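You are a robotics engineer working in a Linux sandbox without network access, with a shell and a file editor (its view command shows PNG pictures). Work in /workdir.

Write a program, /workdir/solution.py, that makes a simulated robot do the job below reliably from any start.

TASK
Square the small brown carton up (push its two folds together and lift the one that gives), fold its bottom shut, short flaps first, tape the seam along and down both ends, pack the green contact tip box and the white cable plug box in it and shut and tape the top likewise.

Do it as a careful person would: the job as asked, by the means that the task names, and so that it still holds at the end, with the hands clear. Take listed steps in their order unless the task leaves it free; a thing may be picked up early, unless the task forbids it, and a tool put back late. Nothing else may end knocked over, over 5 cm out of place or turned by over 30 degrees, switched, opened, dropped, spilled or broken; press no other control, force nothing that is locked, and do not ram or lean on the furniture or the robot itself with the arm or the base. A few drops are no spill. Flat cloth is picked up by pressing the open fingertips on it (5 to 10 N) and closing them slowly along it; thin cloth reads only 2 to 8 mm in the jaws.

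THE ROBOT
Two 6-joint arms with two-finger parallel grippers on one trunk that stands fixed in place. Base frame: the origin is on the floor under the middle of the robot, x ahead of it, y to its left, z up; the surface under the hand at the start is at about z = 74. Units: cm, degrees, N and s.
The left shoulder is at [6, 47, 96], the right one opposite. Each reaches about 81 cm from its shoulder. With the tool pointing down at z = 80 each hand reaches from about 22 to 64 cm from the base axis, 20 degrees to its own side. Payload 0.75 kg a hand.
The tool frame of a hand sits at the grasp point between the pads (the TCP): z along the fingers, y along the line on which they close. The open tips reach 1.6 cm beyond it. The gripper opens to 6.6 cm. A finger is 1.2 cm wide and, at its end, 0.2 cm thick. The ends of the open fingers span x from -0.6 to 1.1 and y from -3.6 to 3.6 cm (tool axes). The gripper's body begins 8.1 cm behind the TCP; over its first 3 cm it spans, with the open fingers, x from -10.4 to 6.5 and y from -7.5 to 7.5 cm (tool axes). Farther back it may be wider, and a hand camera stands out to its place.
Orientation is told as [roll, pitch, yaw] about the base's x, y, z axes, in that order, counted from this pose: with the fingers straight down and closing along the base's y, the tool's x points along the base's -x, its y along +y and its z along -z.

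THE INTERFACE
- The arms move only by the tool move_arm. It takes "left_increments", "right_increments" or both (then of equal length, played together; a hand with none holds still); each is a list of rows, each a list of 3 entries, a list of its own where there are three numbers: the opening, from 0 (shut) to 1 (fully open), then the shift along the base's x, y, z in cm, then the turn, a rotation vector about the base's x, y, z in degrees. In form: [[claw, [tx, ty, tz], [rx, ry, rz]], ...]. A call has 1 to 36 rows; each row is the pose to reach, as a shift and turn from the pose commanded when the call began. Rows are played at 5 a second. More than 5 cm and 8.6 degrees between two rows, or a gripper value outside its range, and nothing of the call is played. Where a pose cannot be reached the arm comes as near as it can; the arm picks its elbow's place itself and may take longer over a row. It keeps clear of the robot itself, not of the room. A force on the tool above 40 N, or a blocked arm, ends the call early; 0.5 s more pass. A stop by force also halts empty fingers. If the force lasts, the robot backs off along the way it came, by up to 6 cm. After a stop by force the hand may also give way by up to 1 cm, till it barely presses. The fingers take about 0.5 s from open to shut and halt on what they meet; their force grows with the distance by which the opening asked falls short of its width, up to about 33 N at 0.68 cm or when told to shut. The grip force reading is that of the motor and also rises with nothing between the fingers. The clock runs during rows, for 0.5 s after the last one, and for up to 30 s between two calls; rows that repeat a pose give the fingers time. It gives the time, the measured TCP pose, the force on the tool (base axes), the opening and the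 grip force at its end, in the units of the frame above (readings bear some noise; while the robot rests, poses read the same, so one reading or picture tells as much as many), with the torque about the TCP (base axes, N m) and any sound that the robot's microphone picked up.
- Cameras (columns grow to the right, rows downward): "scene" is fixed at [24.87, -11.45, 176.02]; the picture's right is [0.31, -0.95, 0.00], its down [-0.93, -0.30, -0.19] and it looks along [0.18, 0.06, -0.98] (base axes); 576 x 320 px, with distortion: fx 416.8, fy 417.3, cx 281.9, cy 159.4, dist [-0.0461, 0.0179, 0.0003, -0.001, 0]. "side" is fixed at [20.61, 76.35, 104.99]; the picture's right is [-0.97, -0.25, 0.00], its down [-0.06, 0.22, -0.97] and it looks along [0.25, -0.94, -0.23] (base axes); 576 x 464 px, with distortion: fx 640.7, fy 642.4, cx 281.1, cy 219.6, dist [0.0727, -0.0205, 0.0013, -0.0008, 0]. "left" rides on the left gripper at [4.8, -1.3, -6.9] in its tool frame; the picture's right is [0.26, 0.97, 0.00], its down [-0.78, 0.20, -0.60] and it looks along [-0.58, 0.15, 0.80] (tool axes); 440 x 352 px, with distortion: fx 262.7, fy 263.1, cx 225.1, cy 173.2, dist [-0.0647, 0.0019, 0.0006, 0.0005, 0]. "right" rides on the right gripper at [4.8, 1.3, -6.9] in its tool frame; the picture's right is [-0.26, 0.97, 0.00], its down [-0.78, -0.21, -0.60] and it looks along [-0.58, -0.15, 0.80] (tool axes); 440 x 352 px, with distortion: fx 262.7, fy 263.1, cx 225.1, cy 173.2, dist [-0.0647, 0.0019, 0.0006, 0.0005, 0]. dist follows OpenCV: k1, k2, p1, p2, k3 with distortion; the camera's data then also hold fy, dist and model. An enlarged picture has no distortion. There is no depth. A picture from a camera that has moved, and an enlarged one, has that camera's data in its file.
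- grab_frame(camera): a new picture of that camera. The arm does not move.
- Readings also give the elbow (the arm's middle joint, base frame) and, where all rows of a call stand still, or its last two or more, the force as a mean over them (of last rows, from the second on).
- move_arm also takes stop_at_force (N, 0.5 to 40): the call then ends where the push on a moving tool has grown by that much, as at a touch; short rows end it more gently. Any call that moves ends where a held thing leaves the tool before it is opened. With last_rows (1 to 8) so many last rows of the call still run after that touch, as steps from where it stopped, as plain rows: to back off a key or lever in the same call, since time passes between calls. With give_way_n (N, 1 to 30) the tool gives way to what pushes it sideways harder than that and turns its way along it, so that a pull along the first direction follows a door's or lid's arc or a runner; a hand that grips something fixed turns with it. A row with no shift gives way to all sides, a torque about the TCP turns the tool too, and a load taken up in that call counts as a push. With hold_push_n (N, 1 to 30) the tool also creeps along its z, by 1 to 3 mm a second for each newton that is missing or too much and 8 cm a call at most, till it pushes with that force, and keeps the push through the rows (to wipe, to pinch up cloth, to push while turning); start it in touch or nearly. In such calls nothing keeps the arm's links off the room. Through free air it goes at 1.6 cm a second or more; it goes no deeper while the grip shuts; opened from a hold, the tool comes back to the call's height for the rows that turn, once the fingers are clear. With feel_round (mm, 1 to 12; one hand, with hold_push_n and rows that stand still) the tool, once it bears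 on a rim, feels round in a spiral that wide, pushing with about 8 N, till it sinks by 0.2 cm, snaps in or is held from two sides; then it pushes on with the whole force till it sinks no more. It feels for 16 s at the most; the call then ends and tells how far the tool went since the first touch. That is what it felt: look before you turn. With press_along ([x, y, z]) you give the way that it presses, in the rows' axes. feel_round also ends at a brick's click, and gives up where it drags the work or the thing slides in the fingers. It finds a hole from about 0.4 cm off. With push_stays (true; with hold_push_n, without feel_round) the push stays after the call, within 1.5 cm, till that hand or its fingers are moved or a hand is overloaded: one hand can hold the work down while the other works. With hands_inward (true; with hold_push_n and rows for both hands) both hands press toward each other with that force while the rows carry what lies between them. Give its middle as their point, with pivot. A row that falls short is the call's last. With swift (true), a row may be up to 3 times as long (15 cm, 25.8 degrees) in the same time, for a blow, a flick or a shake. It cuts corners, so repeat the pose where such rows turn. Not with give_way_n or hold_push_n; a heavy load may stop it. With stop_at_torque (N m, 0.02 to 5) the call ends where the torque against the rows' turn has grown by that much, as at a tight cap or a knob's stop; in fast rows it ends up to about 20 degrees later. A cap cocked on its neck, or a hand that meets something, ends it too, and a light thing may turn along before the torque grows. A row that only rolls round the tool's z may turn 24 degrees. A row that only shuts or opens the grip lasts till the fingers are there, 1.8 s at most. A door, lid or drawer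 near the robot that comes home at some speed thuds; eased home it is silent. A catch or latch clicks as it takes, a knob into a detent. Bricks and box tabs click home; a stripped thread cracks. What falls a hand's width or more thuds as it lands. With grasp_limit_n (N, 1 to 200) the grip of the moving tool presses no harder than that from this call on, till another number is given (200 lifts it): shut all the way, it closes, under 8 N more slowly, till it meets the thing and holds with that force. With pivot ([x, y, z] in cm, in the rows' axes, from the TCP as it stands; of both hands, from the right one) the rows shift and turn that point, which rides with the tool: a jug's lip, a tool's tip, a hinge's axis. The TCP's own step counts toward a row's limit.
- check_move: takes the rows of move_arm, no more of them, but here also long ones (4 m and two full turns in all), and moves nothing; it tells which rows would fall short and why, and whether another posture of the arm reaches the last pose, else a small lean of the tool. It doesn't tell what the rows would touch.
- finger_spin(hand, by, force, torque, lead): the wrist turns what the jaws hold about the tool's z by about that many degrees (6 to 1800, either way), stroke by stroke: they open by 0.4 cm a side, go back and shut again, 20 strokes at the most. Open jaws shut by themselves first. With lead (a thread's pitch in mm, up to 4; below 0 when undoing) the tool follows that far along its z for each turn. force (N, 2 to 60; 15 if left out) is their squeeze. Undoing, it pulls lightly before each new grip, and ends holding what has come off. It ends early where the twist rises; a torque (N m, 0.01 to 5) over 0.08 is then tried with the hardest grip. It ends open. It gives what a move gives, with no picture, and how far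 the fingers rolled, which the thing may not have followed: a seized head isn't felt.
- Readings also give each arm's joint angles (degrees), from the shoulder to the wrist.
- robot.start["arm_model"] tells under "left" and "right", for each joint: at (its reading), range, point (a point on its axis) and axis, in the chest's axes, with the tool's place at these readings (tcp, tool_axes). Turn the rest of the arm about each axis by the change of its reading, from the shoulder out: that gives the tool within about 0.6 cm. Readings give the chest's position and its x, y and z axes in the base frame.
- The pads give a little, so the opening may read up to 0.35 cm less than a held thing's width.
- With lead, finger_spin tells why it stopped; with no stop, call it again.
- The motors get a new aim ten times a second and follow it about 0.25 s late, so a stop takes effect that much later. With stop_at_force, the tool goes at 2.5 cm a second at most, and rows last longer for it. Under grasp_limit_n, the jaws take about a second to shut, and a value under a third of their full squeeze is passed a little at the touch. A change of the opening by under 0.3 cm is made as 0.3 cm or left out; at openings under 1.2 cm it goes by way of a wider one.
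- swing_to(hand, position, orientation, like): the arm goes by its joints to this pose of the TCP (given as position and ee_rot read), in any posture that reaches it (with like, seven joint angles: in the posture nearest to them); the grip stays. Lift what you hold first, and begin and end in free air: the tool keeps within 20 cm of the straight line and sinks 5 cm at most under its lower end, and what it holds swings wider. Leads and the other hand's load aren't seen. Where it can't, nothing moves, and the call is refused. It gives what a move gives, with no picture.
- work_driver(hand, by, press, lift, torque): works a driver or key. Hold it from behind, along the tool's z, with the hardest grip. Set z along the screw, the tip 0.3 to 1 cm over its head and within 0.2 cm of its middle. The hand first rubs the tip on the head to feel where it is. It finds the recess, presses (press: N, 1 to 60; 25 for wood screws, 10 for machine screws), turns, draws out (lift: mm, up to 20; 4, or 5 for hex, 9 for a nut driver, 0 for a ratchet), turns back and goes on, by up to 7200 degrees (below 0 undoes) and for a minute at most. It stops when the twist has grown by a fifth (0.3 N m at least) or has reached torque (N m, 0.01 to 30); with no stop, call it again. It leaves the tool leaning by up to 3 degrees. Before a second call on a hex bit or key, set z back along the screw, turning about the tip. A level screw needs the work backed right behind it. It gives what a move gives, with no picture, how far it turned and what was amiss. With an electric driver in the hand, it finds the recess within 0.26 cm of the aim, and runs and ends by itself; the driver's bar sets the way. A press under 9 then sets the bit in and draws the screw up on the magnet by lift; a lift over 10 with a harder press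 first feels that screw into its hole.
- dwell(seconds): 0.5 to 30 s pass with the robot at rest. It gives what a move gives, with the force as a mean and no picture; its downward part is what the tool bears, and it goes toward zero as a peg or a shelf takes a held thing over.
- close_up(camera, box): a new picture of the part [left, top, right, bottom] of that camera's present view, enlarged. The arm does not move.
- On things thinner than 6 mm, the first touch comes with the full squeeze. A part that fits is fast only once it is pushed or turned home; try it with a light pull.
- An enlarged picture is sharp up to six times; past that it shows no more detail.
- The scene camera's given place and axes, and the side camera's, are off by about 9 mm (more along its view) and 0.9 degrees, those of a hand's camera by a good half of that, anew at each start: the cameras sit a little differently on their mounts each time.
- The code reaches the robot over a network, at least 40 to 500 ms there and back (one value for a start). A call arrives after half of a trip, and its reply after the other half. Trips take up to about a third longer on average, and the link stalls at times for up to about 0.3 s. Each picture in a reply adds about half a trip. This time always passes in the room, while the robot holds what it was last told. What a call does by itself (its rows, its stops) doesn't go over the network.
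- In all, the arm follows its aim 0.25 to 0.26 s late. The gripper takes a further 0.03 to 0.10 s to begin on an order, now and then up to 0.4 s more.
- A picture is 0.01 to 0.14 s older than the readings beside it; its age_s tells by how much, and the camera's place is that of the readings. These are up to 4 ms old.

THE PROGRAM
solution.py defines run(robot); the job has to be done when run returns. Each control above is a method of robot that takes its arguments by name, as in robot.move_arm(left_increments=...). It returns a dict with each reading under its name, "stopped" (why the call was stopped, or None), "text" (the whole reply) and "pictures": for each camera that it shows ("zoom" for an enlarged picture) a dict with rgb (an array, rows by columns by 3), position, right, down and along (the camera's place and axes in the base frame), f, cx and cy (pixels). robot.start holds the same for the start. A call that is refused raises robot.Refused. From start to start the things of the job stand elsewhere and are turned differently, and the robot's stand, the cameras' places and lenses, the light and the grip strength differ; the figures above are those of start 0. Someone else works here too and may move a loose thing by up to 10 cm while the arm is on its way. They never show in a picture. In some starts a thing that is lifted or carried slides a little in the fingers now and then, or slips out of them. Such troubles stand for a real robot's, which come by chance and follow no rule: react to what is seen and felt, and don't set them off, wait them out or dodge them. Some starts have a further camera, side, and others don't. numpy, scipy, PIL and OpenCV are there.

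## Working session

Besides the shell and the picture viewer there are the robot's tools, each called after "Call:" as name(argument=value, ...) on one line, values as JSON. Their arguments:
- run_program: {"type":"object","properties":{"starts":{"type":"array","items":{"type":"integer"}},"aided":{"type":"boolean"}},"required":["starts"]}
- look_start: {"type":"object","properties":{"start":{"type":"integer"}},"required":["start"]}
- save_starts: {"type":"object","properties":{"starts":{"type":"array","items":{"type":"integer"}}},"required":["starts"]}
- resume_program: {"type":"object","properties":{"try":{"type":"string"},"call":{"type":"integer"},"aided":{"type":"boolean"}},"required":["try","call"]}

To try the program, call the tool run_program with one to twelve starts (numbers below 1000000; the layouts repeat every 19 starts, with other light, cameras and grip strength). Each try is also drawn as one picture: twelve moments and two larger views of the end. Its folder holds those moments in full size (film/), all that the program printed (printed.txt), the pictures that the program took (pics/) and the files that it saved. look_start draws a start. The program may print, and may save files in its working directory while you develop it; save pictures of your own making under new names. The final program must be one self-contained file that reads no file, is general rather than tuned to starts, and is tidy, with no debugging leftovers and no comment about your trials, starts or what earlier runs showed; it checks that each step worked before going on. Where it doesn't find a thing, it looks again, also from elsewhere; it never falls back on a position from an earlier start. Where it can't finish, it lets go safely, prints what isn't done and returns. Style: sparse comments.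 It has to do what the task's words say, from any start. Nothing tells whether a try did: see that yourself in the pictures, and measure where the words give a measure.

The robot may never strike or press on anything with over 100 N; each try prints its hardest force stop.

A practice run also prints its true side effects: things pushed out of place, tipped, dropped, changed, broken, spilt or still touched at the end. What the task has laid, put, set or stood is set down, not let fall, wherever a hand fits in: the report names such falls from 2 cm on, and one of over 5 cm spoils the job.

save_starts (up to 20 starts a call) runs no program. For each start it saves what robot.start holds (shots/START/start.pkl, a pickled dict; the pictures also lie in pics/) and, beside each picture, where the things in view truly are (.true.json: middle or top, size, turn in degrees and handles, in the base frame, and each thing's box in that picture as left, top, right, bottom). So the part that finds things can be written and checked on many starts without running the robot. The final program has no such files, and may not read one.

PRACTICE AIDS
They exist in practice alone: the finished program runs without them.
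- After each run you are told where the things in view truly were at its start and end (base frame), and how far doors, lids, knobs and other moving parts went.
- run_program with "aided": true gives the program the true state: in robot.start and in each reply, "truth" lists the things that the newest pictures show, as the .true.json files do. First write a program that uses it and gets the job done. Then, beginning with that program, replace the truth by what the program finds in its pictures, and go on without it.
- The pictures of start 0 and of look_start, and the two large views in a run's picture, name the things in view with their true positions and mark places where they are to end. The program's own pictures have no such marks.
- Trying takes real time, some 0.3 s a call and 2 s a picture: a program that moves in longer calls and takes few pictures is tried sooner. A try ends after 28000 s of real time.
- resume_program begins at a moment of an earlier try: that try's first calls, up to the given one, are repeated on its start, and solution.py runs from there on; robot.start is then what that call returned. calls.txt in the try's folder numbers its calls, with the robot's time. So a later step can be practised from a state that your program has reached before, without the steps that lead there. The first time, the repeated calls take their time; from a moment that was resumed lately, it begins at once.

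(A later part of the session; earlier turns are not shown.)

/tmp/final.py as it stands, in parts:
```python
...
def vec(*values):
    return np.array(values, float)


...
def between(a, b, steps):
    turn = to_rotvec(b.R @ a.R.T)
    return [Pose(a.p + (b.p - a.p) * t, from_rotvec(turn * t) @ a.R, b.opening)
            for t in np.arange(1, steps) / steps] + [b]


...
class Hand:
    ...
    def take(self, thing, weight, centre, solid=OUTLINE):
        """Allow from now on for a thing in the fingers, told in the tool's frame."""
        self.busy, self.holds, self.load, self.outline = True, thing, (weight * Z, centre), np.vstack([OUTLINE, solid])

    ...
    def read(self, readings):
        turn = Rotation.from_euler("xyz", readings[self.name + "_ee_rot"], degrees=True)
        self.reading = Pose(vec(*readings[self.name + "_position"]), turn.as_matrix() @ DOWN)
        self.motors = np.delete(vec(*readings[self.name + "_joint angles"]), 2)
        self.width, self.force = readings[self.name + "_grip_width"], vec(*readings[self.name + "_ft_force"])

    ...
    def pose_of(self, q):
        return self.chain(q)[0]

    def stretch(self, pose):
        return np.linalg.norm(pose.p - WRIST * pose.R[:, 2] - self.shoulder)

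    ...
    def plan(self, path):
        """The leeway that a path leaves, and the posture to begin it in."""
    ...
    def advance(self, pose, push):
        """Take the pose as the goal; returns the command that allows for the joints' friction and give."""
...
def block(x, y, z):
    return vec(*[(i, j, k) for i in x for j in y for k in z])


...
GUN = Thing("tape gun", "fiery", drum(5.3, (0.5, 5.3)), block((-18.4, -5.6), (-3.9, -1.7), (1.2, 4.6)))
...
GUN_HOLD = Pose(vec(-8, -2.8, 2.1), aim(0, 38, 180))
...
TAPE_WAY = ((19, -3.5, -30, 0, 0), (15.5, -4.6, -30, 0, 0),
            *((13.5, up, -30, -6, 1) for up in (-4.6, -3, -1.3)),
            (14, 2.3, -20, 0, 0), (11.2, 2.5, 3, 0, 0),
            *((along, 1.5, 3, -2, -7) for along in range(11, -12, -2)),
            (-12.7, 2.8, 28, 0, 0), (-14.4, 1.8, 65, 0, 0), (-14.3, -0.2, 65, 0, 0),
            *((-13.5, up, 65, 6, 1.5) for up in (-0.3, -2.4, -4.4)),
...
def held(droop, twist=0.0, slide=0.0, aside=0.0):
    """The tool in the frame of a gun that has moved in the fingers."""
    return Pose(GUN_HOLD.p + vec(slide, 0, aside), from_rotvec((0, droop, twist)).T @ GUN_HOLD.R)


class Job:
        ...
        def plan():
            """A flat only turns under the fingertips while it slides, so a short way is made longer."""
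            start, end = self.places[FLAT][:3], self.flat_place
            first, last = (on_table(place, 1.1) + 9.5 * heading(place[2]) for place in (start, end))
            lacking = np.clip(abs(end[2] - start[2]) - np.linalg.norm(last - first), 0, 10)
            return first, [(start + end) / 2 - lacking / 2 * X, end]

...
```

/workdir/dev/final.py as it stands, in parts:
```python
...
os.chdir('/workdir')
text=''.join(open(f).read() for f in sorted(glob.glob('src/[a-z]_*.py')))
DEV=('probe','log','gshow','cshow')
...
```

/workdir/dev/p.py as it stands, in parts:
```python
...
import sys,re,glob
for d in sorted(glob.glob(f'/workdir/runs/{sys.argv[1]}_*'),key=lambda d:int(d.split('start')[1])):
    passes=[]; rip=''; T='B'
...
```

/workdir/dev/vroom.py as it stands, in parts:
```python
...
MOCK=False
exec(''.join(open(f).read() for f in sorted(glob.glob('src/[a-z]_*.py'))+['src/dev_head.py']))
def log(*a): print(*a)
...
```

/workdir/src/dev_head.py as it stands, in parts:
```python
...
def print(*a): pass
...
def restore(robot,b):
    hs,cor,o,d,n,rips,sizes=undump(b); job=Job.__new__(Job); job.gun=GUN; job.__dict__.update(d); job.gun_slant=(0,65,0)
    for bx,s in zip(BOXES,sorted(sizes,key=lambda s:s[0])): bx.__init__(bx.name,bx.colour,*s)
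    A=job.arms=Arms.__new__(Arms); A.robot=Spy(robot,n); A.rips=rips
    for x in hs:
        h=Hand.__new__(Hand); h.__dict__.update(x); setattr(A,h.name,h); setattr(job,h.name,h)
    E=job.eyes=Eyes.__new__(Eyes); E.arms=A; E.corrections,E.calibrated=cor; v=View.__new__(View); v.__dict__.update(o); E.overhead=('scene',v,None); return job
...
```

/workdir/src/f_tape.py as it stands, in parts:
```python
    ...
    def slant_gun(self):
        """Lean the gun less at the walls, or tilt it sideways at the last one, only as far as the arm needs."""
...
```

```bash
cd /workdir && cat > dev/st.py <<'E'
"""exec: gives job(run, mark) restored offline"""
import sys,pickle,glob,os
os.chdir('/workdir')
exec(''.join(open(f).read() for f in sorted(glob.glob('src/[a-z]_*.py'))+['src/dev_head.py']))
def log(*a): __builtins__.print(*a)
P=__builtins__.print
class _R:
    start={}; Refused=Exception
def job(run,mark):
    global JOB
    JOB=restore(_R(),open(f"runs/{run.replace('/','_start')}/state_{mark}.bin",'rb').read()); return JOB
E
cat > /tmp/a.py <<'E'
exec(open('/workdir/dev/st.py').read())
for run,hold in (('100/22',(1.2,0,-.3,.23)),('100/22',(11,0,0,0)),('100/35',(5,0,0,0)),('100/21',(11,0,0,0)),('100/23',(2,0,0,0))):
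    j=job(run,'shut_flaps'); h=j.right; j.gun_hold=held(*hold)
    h.take(GUN, 2.5, vec(4, 1, 0) @ GUN_HOLD.R, (block((-18.4, 11.6), (-7.3, 5.3), (-1, 5.3)) - GUN_HOLD.p) @ GUN_HOLD.R)
    path=j.slant_gun(); h.q=h.plan(path)[1]; h.goal=path[0]; h.bias[:]=0
    P(run,j.places[j.carton][:3],h.offsets)
    for st,p in list(zip([(0,)]+list(TAPE_WAY),path))[:8]:
        for k in between(h.goal,p,5): c=h.advance(k,None)
        P('  ',st[:3],p.p,'stretch %.1f'%h.stretch(p),'cmd stretch %.1f'%h.stretch(c),h.q.round(),'cmd-read',c.p-h.pose_of(h.q-h.offsets).p)
E
python3 /tmp/a.py
```

```text
  tilt (-30, 65, 0) 6.942514903575159
100/22 [ 48.14 -12.58 -47.47] [ 0.67 -0.04  0.26 -2.42 -1.58 -1.77]
   (0,) [ 54.67 -60.   100.  ] stretch 46.5 cmd stretch 47.0 [-32.  18.  91.  55.  64. -99.] cmd-read [0.36 0.17 1.39]
   (19, -3.5, -30) [ 69.49 -35.3  103.65] stretch 59.4 cmd stretch 59.6 [ -3.  49.  34.  53.  76. -35.] cmd-read [-0.21  0.33  2.01]
   (15.5, -4.6, -30) [ 67.12 -32.73 102.55] stretch 56.7 cmd stretch 56.8 [ -1.  41.  52.  55.  68. -42.] cmd-read [-0.36  0.37  3.4 ]
   (13.5, -4.6, -30) [ 65.77 -31.25 102.55] stretch 55.5 cmd stretch 55.5 [  1.  37.  59.  56.  65. -43.] cmd-read [-0.35  0.34  3.31]
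   (13.5, -3, -30) [ 65.77 -31.25 104.15] stretch 56.0 cmd stretch 56.3 [  1.  37.  56.  55.  67. -41.] cmd-read [-0.51  0.32  3.86]
   (13.5, -1.3, -30) [ 65.77 -31.25 105.85] stretch 56.6 cmd stretch 56.9 [  1.  36.  53.  54.  69. -38.] cmd-read [-0.62  0.31  3.84]
   (14, 2.3, -20) [ 64.28 -29.63 111.35] stretch 56.9 cmd stretch 57.1 [  4.  30.  52.  45.  67. -35.] cmd-read [-0.67  0.17  3.92]
   (11.2, 2.5, 3) [ 57.69 -22.16 113.95] stretch 52.4 cmd stretch 52.5 [ 20.  13.  72.  21.  48. -31.] cmd-read [-0.77 -0.14  2.95]
  tilt (-10, 65, 4) 7.2006875828371335
100/22 [ 48.14 -12.58 -47.47] [ 0.67 -0.04  0.26 -2.42 -1.58 -1.77]
   (0,) [ 54.67 -60.   100.  ] stretch 47.9 cmd stretch 48.4 [-29.  18.  87.  43.  65. -88.] cmd-read [0.36 0.17 1.39]
   (19, -3.5, -30) [ 65.77 -30.91 106.65] stretch 58.1 cmd stretch 58.3 [  6.  36.  44.  32.  71. -36.] cmd-read [-0.17  0.24  1.91]
   (15.5, -4.6, -30) [ 63.41 -28.34 105.55] stretch 55.8 cmd stretch 55.8 [  9.  30.  57.  32.  64. -37.] cmd-read [-0.45  0.12  3.09]
   (13.5, -4.6, -30) [ 62.05 -26.86 105.55] stretch 54.8 cmd stretch 54.9 [ 11.  27.  62.  31.  61. -36.] cmd-read [-0.44  0.1   3.02]
   (13.5, -3, -30) [ 62.05 -26.86 107.15] stretch 55.5 cmd stretch 55.9 [ 11.  27.  58.  30.  64. -34.] cmd-read [-0.22  0.21  2.33]
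   (13.5, -1.3, -30) [ 62.05 -26.86 108.85] stretch 56.3 cmd stretch 56.6 [ 11.  28.  54.  30.  67. -32.] cmd-read [-0.17  0.22  1.81]
   (14, 2.3, -20) [ 61.7  -26.47 112.79] stretch 57.9 cmd stretch 58.1 [ 12.  28.  46.  25.  73. -28.] cmd-read [-0.3   0.16  1.78]
   (11.2, 2.5, 3) [ 57.83 -22.05 113.65] stretch 55.5 cmd stretch 55.5 [ 22.  19.  59.  13.  63. -24.] cmd-read [-0.75 -0.14  2.93]
  tilt (-30, 65, 0) 25
100/35 [ 38.94 -15.81 -48.22] [-1.64 -0.43  0.2   3.04  0.51  0.55]
   (0,) [ 46. -60. 100.] stretch 40.3 cmd stretch 40.8 [ -38.    5.  108.   52.   65. -103.] cmd-read [0.29 0.12 2.3 ]
   (19, -3.5, -30) [ 60.06 -38.55 103.39] stretch 51.8 cmd stretch 52.2 [ -8.  26.  74.  55.  72. -51.] cmd-read [0.14 0.43 1.68]
   (15.5, -4.6, -30) [ 57.73 -35.94 102.29] stretch 49.0 cmd stretch 49.1 [ -5.  21.  83.  57.  67. -53.] cmd-read [-0.17  0.34  2.53]
   (13.5, -4.6, -30) [ 56.4  -34.45 102.29] stretch 47.7 cmd stretch 47.7 [ -3.  19.  87.  57.  64. -54.] cmd-read [-0.17  0.32  2.44]
   (13.5, -3, -30) [ 56.4  -34.45 103.89] stretch 48.3 cmd stretch 48.8 [ -3.  18.  85.  56.  66. -51.] cmd-read [-0.17  0.29  3.02]
   (13.5, -1.3, -30) [ 56.4  -34.45 105.59] stretch 49.0 cmd stretch 49.5 [ -3.  17.  83.  55.  67. -48.] cmd-read [-0.28  0.29  3.03]
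   (14, 2.3, -20) [ 54.96 -32.84 111.06] stretch 49.7 cmd stretch 50.2 [  1.  10.  81.  46.  65. -43.] cmd-read [-0.31  0.16  3.13]
   (11.2, 2.5, 3) [ 48.55 -25.37 113.65] stretch 45.9 cmd stretch 46.0 [ 22.  -5.  93.  17.  47. -28.] cmd-read [-0.6  -0.15  2.26]
  tilt (-30, 65, 0) 21.08092014940729
100/21 [ 38.76 -15.68 -47.71] [-0.93 -0.22  0.44  0.92  1.62 -1.4 ]
   (0,) [ 46. -60. 100.] stretch 41.3 cmd stretch 41.9 [-36.   5. 105.  44.  65. -97.] cmd-read [0.26 0.14 2.34]
   (19, -3.5, -30) [ 60.08 -38.23 103.39] stretch 53.8 cmd stretch 54.2 [ -7.  29.  66.  49.  78. -45.] cmd-read [0.06 0.44 1.68]
   (15.5, -4.6, -30) [ 57.73 -35.64 102.29] stretch 51.0 cmd stretch 51.1 [ -4.  24.  76.  50.  72. -48.] cmd-read [-0.22  0.37  2.58]
   (13.5, -4.6, -30) [ 56.38 -34.16 102.29] stretch 49.7 cmd stretch 49.8 [ -2.  21.  81.  51.  70. -48.] cmd-read [-0.22  0.35  2.49]
   (13.5, -3, -30) [ 56.38 -34.16 103.89] stretch 50.4 cmd stretch 50.8 [ -2.  21.  79.  50.  72. -46.] cmd-read [-0.26  0.28  3.05]
   (13.5, -1.3, -30) [ 56.38 -34.16 105.59] stretch 51.1 cmd stretch 51.6 [ -2.  20.  76.  49.  74. -43.] cmd-read [-0.36  0.28  3.05]
   (14, 2.3, -20) [ 54.93 -32.57 111.06] stretch 51.8 cmd stretch 52.3 [  2.  13.  74.  41.  72. -38.] cmd-read [-0.39  0.16  3.14]
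   (11.2, 2.5, 3) [ 48.46 -25.16 113.65] stretch 47.9 cmd stretch 48.1 [ 23.  -2.  87.  13.  56. -24.] cmd-read [-0.63 -0.17  2.25]
  tilt (-30, 65, 0) 25
100/23 [ 38.88 -15.85 -48.89] [ 0.52 -0.18  0.72 -2.64  0.51 -3.99]
   (0,) [ 46. -60. 100.] stretch 39.7 cmd stretch 40.5 [ -39.    5.  109.   55.   65. -106.] cmd-read [0.21 0.18 2.31]
   (19, -3.5, -30) [ 59.73 -38.83 103.39] stretch 50.4 cmd stretch 51.0 [ -8.  24.  78.  58.  68. -54.] cmd-read [0.11 0.4  1.71]
   (15.5, -4.6, -30) [ 57.43 -36.19 102.29] stretch 47.6 cmd stretch 47.9 [ -5.  20.  88.  60.  64. -57.] cmd-read [-0.24  0.31  2.52]
   (13.5, -4.6, -30) [ 56.12 -34.69 102.29] stretch 46.3 cmd stretch 46.5 [ -3.  17.  92.  61.  61. -57.] cmd-read [-0.25  0.29  2.44]
   (13.5, -3, -30) [ 56.12 -34.69 103.89] stretch 46.9 cmd stretch 47.6 [ -3.  16.  90.  60.  63. -54.] cmd-read [-0.28  0.31  3.04]
   (13.5, -1.3, -30) [ 56.12 -34.69 105.59] stretch 47.6 cmd stretch 48.3 [ -3.  15.  88.  58.  64. -51.] cmd-read [-0.38  0.32  3.04]
   (14, 2.3, -20) [ 54.7  -33.06 111.06] stretch 48.4 cmd stretch 49.0 [  1.   8.  85.  49.  62. -45.] cmd-read [-0.42  0.15  3.12]
   (11.2, 2.5, 3) [ 48.38 -25.52 113.65] stretch 44.7 cmd stretch 45.0 [ 21.  -6.  96.  19.  43. -30.] cmd-read [-0.65 -0.16  2.24]
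```

```bash
cd /workdir && for s in 21 37; do grep -n "roller\|hold\|tilt" runs/100_start$s/log.txt | sed -e 's/np.float64//g; s/array//g; s/[()]//g' | cut -c1-150 | head -32; done
```

```text
10:  gun lies 0 [ 50.42 -61.53 -25.03] {'name': 'red tape gun', 'centre': [47.9, -60.8, 76.9], 'size': [30.7, 12.5, 5.8], 'yaw': -24.0, 'tilt': 0, 'fo
112:  gun lies 0 [ 50.41 -61.59 -25.24] {'name': 'red tape gun', 'centre': [47.9, -60.8, 76.9], 'size': [30.7, 12.5, 5.8], 'yaw': -24.0, 'tilt': 0, 'f
116:  tilt -30, 65, 0 23.23
117:  hold [ 9.47 -0.09 -0.3  -0.09] [0.23 0.97 0.32 0.05] 0.76
118:  hold [11.23 -0.31 -0.14 -0.55] [0.23 0.31 0.13 0.05] 0.78
119:  tilt -30, 65, 0 16.31
120:   342 15.5, -4.6 roller [15.7 -0.4 -5.2] dev [ 0. 10. -0.] e [ 0.1  0.  -0.7] w 2.18 c [ 39.1 -15.5 133. ]
121:   344 13.5, -4.6, 0, [0., 0., 0.] roller [13.8 -0.4 -5.3] dev [ 0. 11.  2.] e [-0.1  0.1 -0.4] w 2.20 c [ 39.1 -15.5 133. ]
122:   346 13.5, -4.6, 0.4, [0.1, 0.1, 0.2] roller [13.8 -0.3 -5.4] dev [ 0. 11.  3.] e [-0.1  0.  -0.5] w 2.20 c [ 39.1 -15.5 133. ]
123:   348 13.5, -4.6, 0.9, [0.1, 0.1, 0.4] roller [13.8 -0.2 -5.5] dev [ 0. 11.  4.] e [-0.  -0.1 -0.4] w 2.24 c [ 39.1 -15.5 133. ]
124:   350 13.5, -4.6, 1.4, [0.1, 0.1, 0.4] roller [13.8 -0.2 -5.8] dev [ 1. 10.  6.] e [ 0.1  0.  -0.3] w 2.32 c [ 39.1 -15.5 133. ]
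126:   352 13.5, -3, 1.3, [0.1, 0.1, 0.4] roller [13.9 -0.4 -4.5] dev [ 0. 10.  7.] e [-0.   0.1 -0.4] w 2.32 c [ 39.1 -15.5 133. ]
128:   354 13.5, -1.3, 1.4, [0.1, 0.1, 0.4] roller [13.8 -0.3 -2.7] dev [ 0. 11.  6.] e [-0.   0.1 -0.5] w 2.32 c [ 39.1 -15.4 133. ]
129:   356 11.2, 2.5 roller [11.5 -0.1  2.1] dev [-1. 10.  1.] e [ 0.1  0.  -0.2] w 2.18 c [ 39.1 -15.4 133. ]
131:   358 11, 1.5, 0, [0., 0., 0.] roller [10.8 -0.3  1.8] dev [-1. 10. -0.] e [-0.2  0.1  0.2] w 2.18 c [ 39.1 -15.4 133. ]
133:   360 9, 1.5, -0.2, [ 0.1, -0.1,  0. ] roller [9.  0.  1.8] dev [-1. 10. -0.] e [-0.1  0.1  0. ] w 2.18 c [ 39.1 -15.4 133. ]
135:   362 7, 1.5, -0.2, [ 0.1, -0.2,  0. ] roller [7.1 0.1 1.8] dev [-1. 10. -0.] e [-0.1  0.1 -0. ] w 2.18 c [ 39.1 -15.4 133. ]
137:   364 5, 1.5, -0.2, [ 0.2, -0.2,  0. ] roller [ 5.1 -0.   1.8] dev [-1. 11. -0.] e [-0.2 -0.  -0. ] w 2.18 c [ 39.1 -15.4 133. ]
141:   376 3, 1.5, 0, [0., 0., 0.] roller [2.7 0.1 1.8] dev [-1. 10.  0.] e [-0.2  0.   0.2] w 2.18 c [ 39.1 -15.4 133. ]
143:   378 1, 1.5, -0.2, [ 0.1, -0.1,  0. ] roller [ 0.7 -0.2  1.8] dev [-1. 10. -0.] e [-0.3  0.   0.1] w 2.18 c [ 39.1 -15.4 133. ]
145:   380 -1, 1.5, -0.3, [ 0.4, -0.2,  0. ] roller [-1.  -0.   1.8] dev [-1. 10.  0.] e [-0.   0.2 -0.1] w 2.18 c [ 39.3 -15.3 133. ]
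147:   382 -3, 1.5, -0.2, [ 0.2, -0.2,  0. ] roller [-3.  -0.1  1.7] dev [-1. 10. -0.] e [ 0.1 -0.  -0. ] w 2.18 c [ 39.3 -15.3 133. ]
149:   384 -5, 1.5, -0.2, [ 0.1, -0.1,  0. ] roller [-5.   0.1  1.8] dev [ 0. 10. -0.] e [ 0.1  0.  -0. ] w 2.18 c [ 39.3 -15.3 133. ]
151:   386 -7, 1.5, -0.2, [ 0. , -0.1,  0. ] roller [-7.1 -0.1  1.8] dev [-1. 10. -0.] e [ 0.1  0.1 -0. ] w 2.18 c [ 39.3 -15.3 133. ]
153:   388 -9, 1.5, -0.2, [-0. , -0.2,  0. ] roller [-9.1 -0.1  1.8] dev [-1. 10.  0.] e [0.2 0.2 0.1] w 2.18 c [ 39.3 -15.3 133. ]
155:   390 -11, 1.5, -0.3, [-0.1, -0.2,  0. ] roller [-11.   -0.2   1.8] dev [-1. 10.  0.] e [ 0.2  0.2 -0.1] w 2.18 c [ 39.3 -15.3 133. ]
156:   392 -14.3, -0.2 roller [-14.6  -0.   -0.4] dev [ 0. 11.  0.] e [-0.1  0.1 -0.1] w 2.18 c [ 39.3 -15.3 133. ]
158:   394 -13.5, -0.3, 0, [0., 0., 0.] roller [-13.9  -0.2  -1.6] dev [-0. 10. -2.] e [ 0.2  0.  -0.7] w 2.20 c [ 39.3 -15.3 133. ]
159:   396 -13.5, -2.4, 0.0, [0. , 0. , 0.4] roller [-13.9  -0.   -2.6] dev [-0. 10. -2.] e [ 0.2 -0.1 -0.1] w 2.20 c [ 39.3 -15.3 133. ]
160:   398 -13.5, -2.4, 0.3, [-0. , -0. ,  0.3] roller [-13.8  -0.2  -3.5] dev [ 0. 10. -3.] e [ 0.1 -0.  -0.6] w 2.24 c [ 39.3 -15.3 133. ]
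161:   400 -13.5, -2.4, 0.7, [0. , 0. , 0.5] roller [-13.8  -0.1  -3.4] dev [-0. 11. -4.] e [ 0.   0.1 -0.5] w 2.24 c [ 39.3 -15.3 133. ]
163:   402 -13.5, -2.4, 1.2, [0. , 0. , 0.6] roller [-13.9  -0.1  -3.9] dev [-0. 10. -6.] e [-0.1  0.1 -0.5] w 2.32 c [ 39.3 -15.3 133. ]
101:  tilt -30, 65, 0 23.23
102:  hold [14.89 -2.26 -0.29  0.72] [0.25 0.66 0.07 0.04] 0.78
103:  hold [15.4  -1.9  -0.15  0.65] [0.17 0.23 0.06 0.03] 0.78
104:  tilt -30, 65, 0 12.27
105:   300 15.5, -4.6 roller [15.5 -0.2 -5.9] dev [-0. 16. -0.] e [ 0.   0.1 -0.7] w 2.18 c [ 38.4 -16.  132. ]
106:   302 13.5, -4.6, 0, [0., 0., 0.] roller [14.  -0.2 -6.2] dev [ 0. 16.  3.] e [-0.1  0.3 -0.6] w 2.21 c [ 38.4 -16.  132. ]
107:   304 13.5, -4.6, 0.6, [0.1, 0.1, 0.3] roller [13.9 -0.2 -6.4] dev [ 1. 16.  6.] e [-0.3  0.2 -0.6] w 2.29 c [ 38.4 -15.9 132. ]
108:   306 13.5, -4.6, 1.5, [0.1, 0.1, 0.4] roller [14.  -0.1 -6.6] dev [ 1. 16.  6.] e [ 0.1 -0.3 -0.6] w 2.32 c [ 38.4 -15.9 132. ]
109:   308 13.5, -4.6, 1.9, [0.1, 0.1, 0.5] roller [14.  -0.1 -6.5] dev [ 1. 16.  7.] e [ 0.2 -0.5 -0.5] w 2.34 c [ 38.4 -15.9 132. ]
111:   310 13.5, -3, 1.4, [0.1, 0.1, 0.5] roller [14.1 -0.6 -4.8] dev [ 0. 15.  7.] e [-0.1 -0.1 -0.3] w 2.34 c [ 38.4 -15.9 132. ]
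112:   312 13.5, -1.3, 1.3, [0.2, 0.2, 0.4] roller [14.  -0.3 -2.9] dev [-0. 16.  6.] e [-0.1 -0.1 -0.1] w 2.33 c [ 38.4 -15.9 132. ]
114:   314 13.5, -1.3, 1.5, [0.3, 0.2, 0.3] roller [14.1 -0.3 -3.2] dev [-0. 15.  7.] e [-0.  -0.1 -0.2] w 2.33 c [ 38.5 -15.9 132. ]
115:   316 11.2, 2.5 roller [11.7 -0.2  1.8] dev [-1. 16.  1.] e [ 0.  -0.  -0.3] w 2.18 c [ 38.5 -15.9 132. ]
117:   318 11, 1.5, 0, [0., 0., 0.] roller [11.4 -0.2  1.7] dev [-1. 15.  0.] e [-0.1 -0.   0.7] w 2.18 c [ 38.5 -15.9 132. ]
119:   320 9, 1.5, -0.7, [-0.1, -0.1,  0. ] roller [ 9.  -0.7  1.7] dev [-1. 15.  0.] e [-0.4  0.1  0. ] w 2.18 c [ 38.5 -15.9 132. ]
121:   322 7, 1.5, -0.7, [ 0.3, -0.1,  0. ] roller [ 7.1 -0.3  1.7] dev [-0. 15. -0.] e [-0.4  0.1 -0. ] w 2.18 c [ 38.5 -15.9 132. ]
123:   324 5, 1.5, -0.7, [ 0.5, -0.1,  0. ] roller [5.7 0.  1.7] dev [-1. 14.  0.] e [-0.1  0.1 -0.1] w 2.18 c [ 38.6 -15.8 132. ]
127:   336 3, 1.5, 0, [0., 0., 0.] roller [3.7 0.  1.7] dev [-1. 15.  0.] e [-0.  -0.1  0.6] w 2.18 c [ 38.6 -15.8 132. ]
129:   338 1, 1.5, -0.6, [-0.1, -0. ,  0. ] roller [ 1.  -0.7  1.7] dev [-0. 15. -0.] e [-0.4 -0.   0. ] w 2.18 c [ 38.6 -15.8 132. ]
131:   340 -1, 1.5, -0.7, [ 0.3, -0. ,  0. ] roller [-0.5 -0.1  1.7] dev [-0. 15. -0.] e [ 0.1  0.1 -0.1] w 2.18 c [ 38.7 -15.7 132. ]
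133:   342 -3, 1.5, -0.6, [ 0.1, -0. ,  0. ] roller [-2.4 -0.3  1.7] dev [-1. 15. -0.] e [0.1 0.1 0. ] w 2.18 c [ 38.7 -15.7 132. ]
135:   344 -5, 1.5, -0.7, [-0. , -0.1,  0. ] roller [-4.6 -0.4  1.7] dev [-1. 15. -0.] e [ 0.   0.1 -0. ] w 2.18 c [ 38.7 -15.7 132. ]
137:   346 -7, 1.5, -0.7, [-0. , -0.2,  0. ] roller [-6.4 -0.6  1.7] dev [-1. 15. -0.] e [ 0.1 -0.1 -0. ] w 2.18 c [ 38.7 -15.7 132. ]
139:   348 -9, 1.5, -0.7, [-0.1, -0.1,  0. ] roller [-8.5 -0.6  1.7] dev [-1. 15. -0.] e [ 0. -0. -0.] w 2.18 c [ 38.7 -15.7 132. ]
141:   350 -11, 1.5, -0.7, [-0. , -0.1,  0. ] roller [-10.6  -0.6   1.7] dev [-0. 15. -1.] e [ 0.  -0.1 -0.1] w 2.18 c [ 38.7 -15.7 132. ]
142:   352 -14.3, -0.2 roller [-14.1  -0.4  -0.2] dev [-0. 15. -1.] e [-0.2  0.1  0.1] w 2.18 c [ 38.7 -15.7 132. ]
144:   354 -13.5, -0.3, 0, [0., 0., 0.] roller [-13.8  -0.4  -2.5] dev [-1. 15. -7.] e [ 0.2 -0.  -0.9] w 2.32 c [ 38.7 -15.7 132. ]
146:   356 -13.5, -2.4, 0.2, [0. , 0. , 0.5] roller [-13.6  -0.3  -3.7] dev [ 0. 15. -6.] e [ 0.1 -0.  -0.7] w 2.33 c [ 38.7 -15.7 132. ]
147:   358 -13.5, -4.4, 0.2, [0. , 0. , 0.6] roller [-13.7  -0.3  -5.2] dev [ 0. 15. -7.] e [ 0.1 -0.1 -0. ] w 2.33 c [ 38.7 -15.7 132. ]
148:   360 -13.5, -4.4, 0.4, [0. , 0. , 0.4] roller [-13.7  -0.3  -5.4] dev [ 0. 15. -7.] e [-0.   0.   0.1] w 2.33 c [ 38.7 -15.7 132. ]
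149:   362 -13.5, -4.4, 0.7, [-0. , -0. ,  0.2] roller [-13.7  -0.3  -6.1] dev [ 1. 15. -7.] e [-0.1  0.2 -0.3] w 2.35 c [ 38.7 -15.7 132. ]
150:   364 -13.5, -4.4, 1.0, [-0.1, -0. ,  0.4] roller [-13.7  -0.5  -6.3] dev [ 3. 14. -8.] e [-0.2  0.2 -0.6] w 2.41 c [ 38.7 -15.7 132. ]
```

```bash
cd /workdir && grep -h "blocked" runs/09[4-9]*/log.txt runs/100*/log.txt | grep -v RETRY | wc -l; grep "blocked" runs/09[4-9]*/log.txt runs/100*/log.txt | grep RETRY | sed -e 's/the commanded pose is now the measured one//; s/RETRY the arm was stopped: stopped in//' | cut -c1-200
```

```text
5
runs/100_start22/log.txt:   row 7 (right hand): the arm was blocked;  tape>lay_tape>move>play
runs/100_start22/log.txt:   row 6 (right hand): the arm was blocked;  tape>lay_tape>move>play
runs/100_start22/log.txt:   row 5 (right hand): the arm was blocked;  tape>return_gun>find_gun>rest>_travel2>travel>move>play
```

```bash
cd /workdir && grep -n "roller\|hold\|tilt (\|>>" runs/100_start22/log.txt | sed -e 's/np.float64//g; s/array//g; s/[()]//g' | cut -c1-130 | awk -F: '$1>178' | head -34; grep -h "tilt (\|roller" runs/095_start1/log.txt | sed -e 's/np.float64//g; s/array//g; s/[()]//g' | cut -c1-130 | head -12
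```

```text
182:  tilt -10, 65, 0 8.23
183:  hold [ 1.4  -0.39 -0.14  0.62] [0.4  0.94 0.5  0.07] 0.61
184:  hold [ 1.47 -0.15 -0.22  0.63] [0.29 0.46 0.33 0.05] 0.63
185:  tilt -30, 65, 0 7.61
186:   440 15.5, -4.6 roller [15.3 -0.2 -5.8] dev [1. 2. 1.] e [-0.   0.2 -1.6] w 2.18 c [ 47.6 -12.5 133. ]
187:   442 13.5, -4.6, 0, [0., 0., 0.] roller [14.  -0.2 -5.8] dev [-0.  2.  2.] e [-0.1  0.4 -1.2] w 2.18 c [ 47.3 -12.2 133. ]
188:   444 13.5, -4.6, 0.7, [-0. , -0. ,  0.6] roller [13.7 -0.3 -5.2] dev [-0.  2.  2.] e [-0.3  0.8 -1.3] w 2.18 c [ 46.6 -11.4 
189:   446 13.5, -4.6, 1.8, [-0.1, -0.1,  0.9] roller [13.8 -0.3 -5. ] dev [-0.  2.  2.] e [-0.2  0.8 -1.2] w 2.18 c [ 45.9 -10.7 
190:   448 13.5, -4.6, 2.0, [-0.1, -0.1,  0.9] roller [14.  -0.5 -4.9] dev [-0.  2.  3.] e [-0.3  0.6 -1.2] w 2.18 c [ 45.8 -10.6 
191:   450 13.5, -3, 1.4, [0. , 0. , 0.9] roller [14.  -0.3 -2.6] dev [1. 2. 3.] e [-0.5  0.9 -0.7] w 2.18 c [ 45.8 -10.6 134. ]
192:   452 13.5, -3, 1.6, [0.1, 0.1, 0.5] roller [13.9 -0.3 -3.2] dev [-0.  2.  3.] e [-0.5  0.8 -0.8] w 2.18 c [ 45.8 -10.6 134. 
193:   454 13.5, -3, 1.8, [0.1, 0.1, 0.5] roller [14.  -0.3 -3.7] dev [-0.  2.  3.] e [-0.3  0.6 -1.1] w 2.18 c [ 45.8 -10.6 134. 
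194:   456 13.5, -3, 2.0, [0. , 0. , 0.7] roller [13.9 -0.4 -3.6] dev [-0.  2.  3.] e [-0.3  0.6 -1.2] w 2.18 c [ 45.8 -10.6 134. 
195:   458 13.5, -1.3, 1.4, [0. , 0. , 0.9] roller [13.9 -0.3 -0.5] dev [-0.  2.  3.] e [-0.5  1.  -0.1] w 2.18 c [ 45.8 -10.6 134
196:   460 13.5, -1.3, 1.6, [-0. , -0. ,  0.2] roller [13.9 -0.2 -2. ] dev [0. 2. 3.] e [-0.3  0.9 -0.9] w 2.18 c [ 45.8 -10.6 134
197:   462 13.5, -1.3, 1.8, [-0.1, -0.1,  0.4] roller [13.9 -0.2 -2. ] dev [0. 2. 3.] e [-0.1  0.8 -1.2] w 2.18 c [ 45.8 -10.6 134
198:  >> 463 heard: rip
199:   464 13.5, -1.3, 2.0, [-0.2, -0.1,  0.7] roller [13.9 -0.3 -1.8] dev [0. 3. 3.] e [-0.2  0.6 -1.2] w 2.18 c [ 45.8 -10.6 134
200:   466 11.2, 2.5 roller [13.9 -0.1  1.6] dev [-0.  2.  2.] e [-0.   0.3 -1.2] w 2.18 c [ 45.8 -10.6 134. ]
201:   468 11, 1.5, 0, [0., 0., 0.] roller [13.8 -1.  -0.7] dev [-1.  2.  2.] e [-0.3  0.2 -2.5] w 2.18 c [ 45.8 -10.6 134. ]
202:   470 11, 1.5, 1.6, [0.6, 0.2, 0. ] roller [13.7 -0.5 -3.1] dev [-1.  2.  2.] e [-0.2  0.3 -3.2] w 2.18 c [ 45.8 -10.6 134. ]
203:   472 11, 1.5, 1.8, [0.9, 0.2, 0. ] roller [13.7 -0.  -2.9] dev [-0.  2.  2.] e [-0.2  0.4 -3. ] w 2.18 c [ 45.8 -10.6 134. ]
204:   474 11, 1.5, 2.0, [1., 0., 0.] roller [13.7 -0.4 -3.5] dev [-1.  2.  2.] e [-0.3  0.4 -3.4] w 2.18 c [ 45.8 -10.6 134. ]
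205:  >> 475 heard: rip
206:   476 9, 1.5, 1.4, [ 1., -0.,  0.] roller [13.6 -0.7 -3.9] dev [-1.  2.  2.] e [ 0.3 -0.4 -4.2] w 2.18 c [ 45.8 -10.6 134. ]
207:   478 7, 1.5, 1.4, [0.8, 0.9, 0. ] roller [13.4 -0.5 -3.9] dev [-1.  2.  2.] e [ 0.1 -0.3 -4.3] w 2.18 c [ 43.8  -8.2 135. ]
208:   480 7, 1.5, 1.6, [0.9, 1. , 0. ] roller [13.6 -0.5 -3.9] dev [-0.  2.  2.] e [ 0.  -0.3 -4.1] w 2.18 c [ 43.8  -8.2 135. ]
209:   482 7, 1.5, 1.8, [0.9, 1. , 0. ] roller [13.6 -0.2 -3.9] dev [-0.  2.  2.] e [ 0.  -0.2 -3.9] w 2.18 c [ 43.8  -8.2 135. ]
210:   484 7, 1.5, 2.0, [0.9, 1. , 0. ] roller [13.6 -0.  -3.8] dev [-0.  2.  2.] e [-0.   0.  -3.6] w 2.18 c [ 43.5  -7.9 135. ]
211:   486 5, 1.5, 1.4, [0.9, 0.9, 0. ] roller [13.6 -0.3 -3.9] dev [-1.  2.  2.] e [ 0.2 -0.1 -4.3] w 2.18 c [ 42.4  -6.7 135. ]
212:   488 5, 1.5, 1.6, [0.9, 1. , 0. ] roller [13.7 -0.2 -3.9] dev [-1.  2.  3.] e [ 0.2 -0.1 -4.1] w 2.18 c [ 42.4  -6.7 135. ]
213:   490 5, 1.5, 1.8, [0.8, 1. , 0. ] roller [13.6 -0.3 -4.1] dev [-1.  2.  2.] e [ 0.2 -0.1 -4.1] w 2.18 c [ 42.4  -6.7 135. ]
214:   492 5, 1.5, 2.0, [0.8, 1. , 0. ] roller [13.7 -0.3 -4.4] dev [-0.  2.  3.] e [ 0.1 -0.  -4.1] w 2.18 c [ 42.4  -6.7 135. ]
215:  >> 493 heard: snap
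   341 15.5, -4.5 roller [15.7  0.7 -4. ] dev [-1. 13.  0.] e [ 0.2  0.  -0. ] w 2.20 c [ 46.6 -13.3 132. ]
   343 13.5, -4.5, 0, 0 roller [13.8  0.5 -3.9] dev [-1. 13.  2.] e [-0.2  0.2  0.2] w 2.20 c [ 46.6 -13.3 132. ]
   345 13.5, -2.7, 0, 0 roller [13.8  0.6 -2.1] dev [-1. 13.  3.] e [-0.2  0.2  0.3] w 2.20 c [ 46.6 -13.3 132. ]
   347 13.5, -2.7, 0.4, 0 roller [13.7  0.5 -1.2] dev [-1. 13.  3.] e [-0.2  0.3  0.4] w 2.21 c [ 46.6 -13.2 132. ]
   349 13.5, -2.7, 0.4, 0.4 roller [13.8  0.4 -1.4] dev [-0. 13.  3.] e [-0.1  0.   0.2] w 2.21 c [ 46.6 -13.2 132. ]
   351 13.5, -0.9, 0.4, 0.4 roller [13.1  0.9  1.3] dev [-0. 13.  3.] e [-0.4  0.6  1.1] w 2.21 c [ 46.6 -13.2 132. ]
   353 13.5, -0.9, 0.4, 0.8 roller [12.9  0.8  1.4] dev [-1. 13.  3.] e [-0.5  0.6  1.1] w 2.21 c [ 46.6 -13.2 132. ]
   355 11.2, 2.5 roller [11.4  0.5  2.9] dev [-1. 13.  1.] e [-0.   0.   0.1] w 2.20 c [ 46.6 -13.2 132. ]
   357 11, 1.6, 0, 0 roller [10.6  0.1  1.9] dev [-1. 12.  1.] e [-0.3  0.4 -0. ] w 2.20 c [ 46.7 -13.2 132. ]
   359 11, 1.6, 0, 0.4 roller [10.7  0.1  1.9] dev [-1. 12.  2.] e [-0.3  0.3  0.3] w 2.20 c [ 46.7 -13.2 132. ]
   361 11, 1.6, 0, 0.8 roller [10.7  0.2  1.9] dev [-1. 12.  1.] e [-0.2  0.3  0.6] w 2.20 c [ 46.7 -13.2 132. ]
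   363 11, 1.6, 0, 1.2 roller [10.7  0.1  1.9] dev [-1. 11.  1.] e [-0.2  0.2  1. ] w 2.20 c [ 46.7 -13.2 132. ]
```

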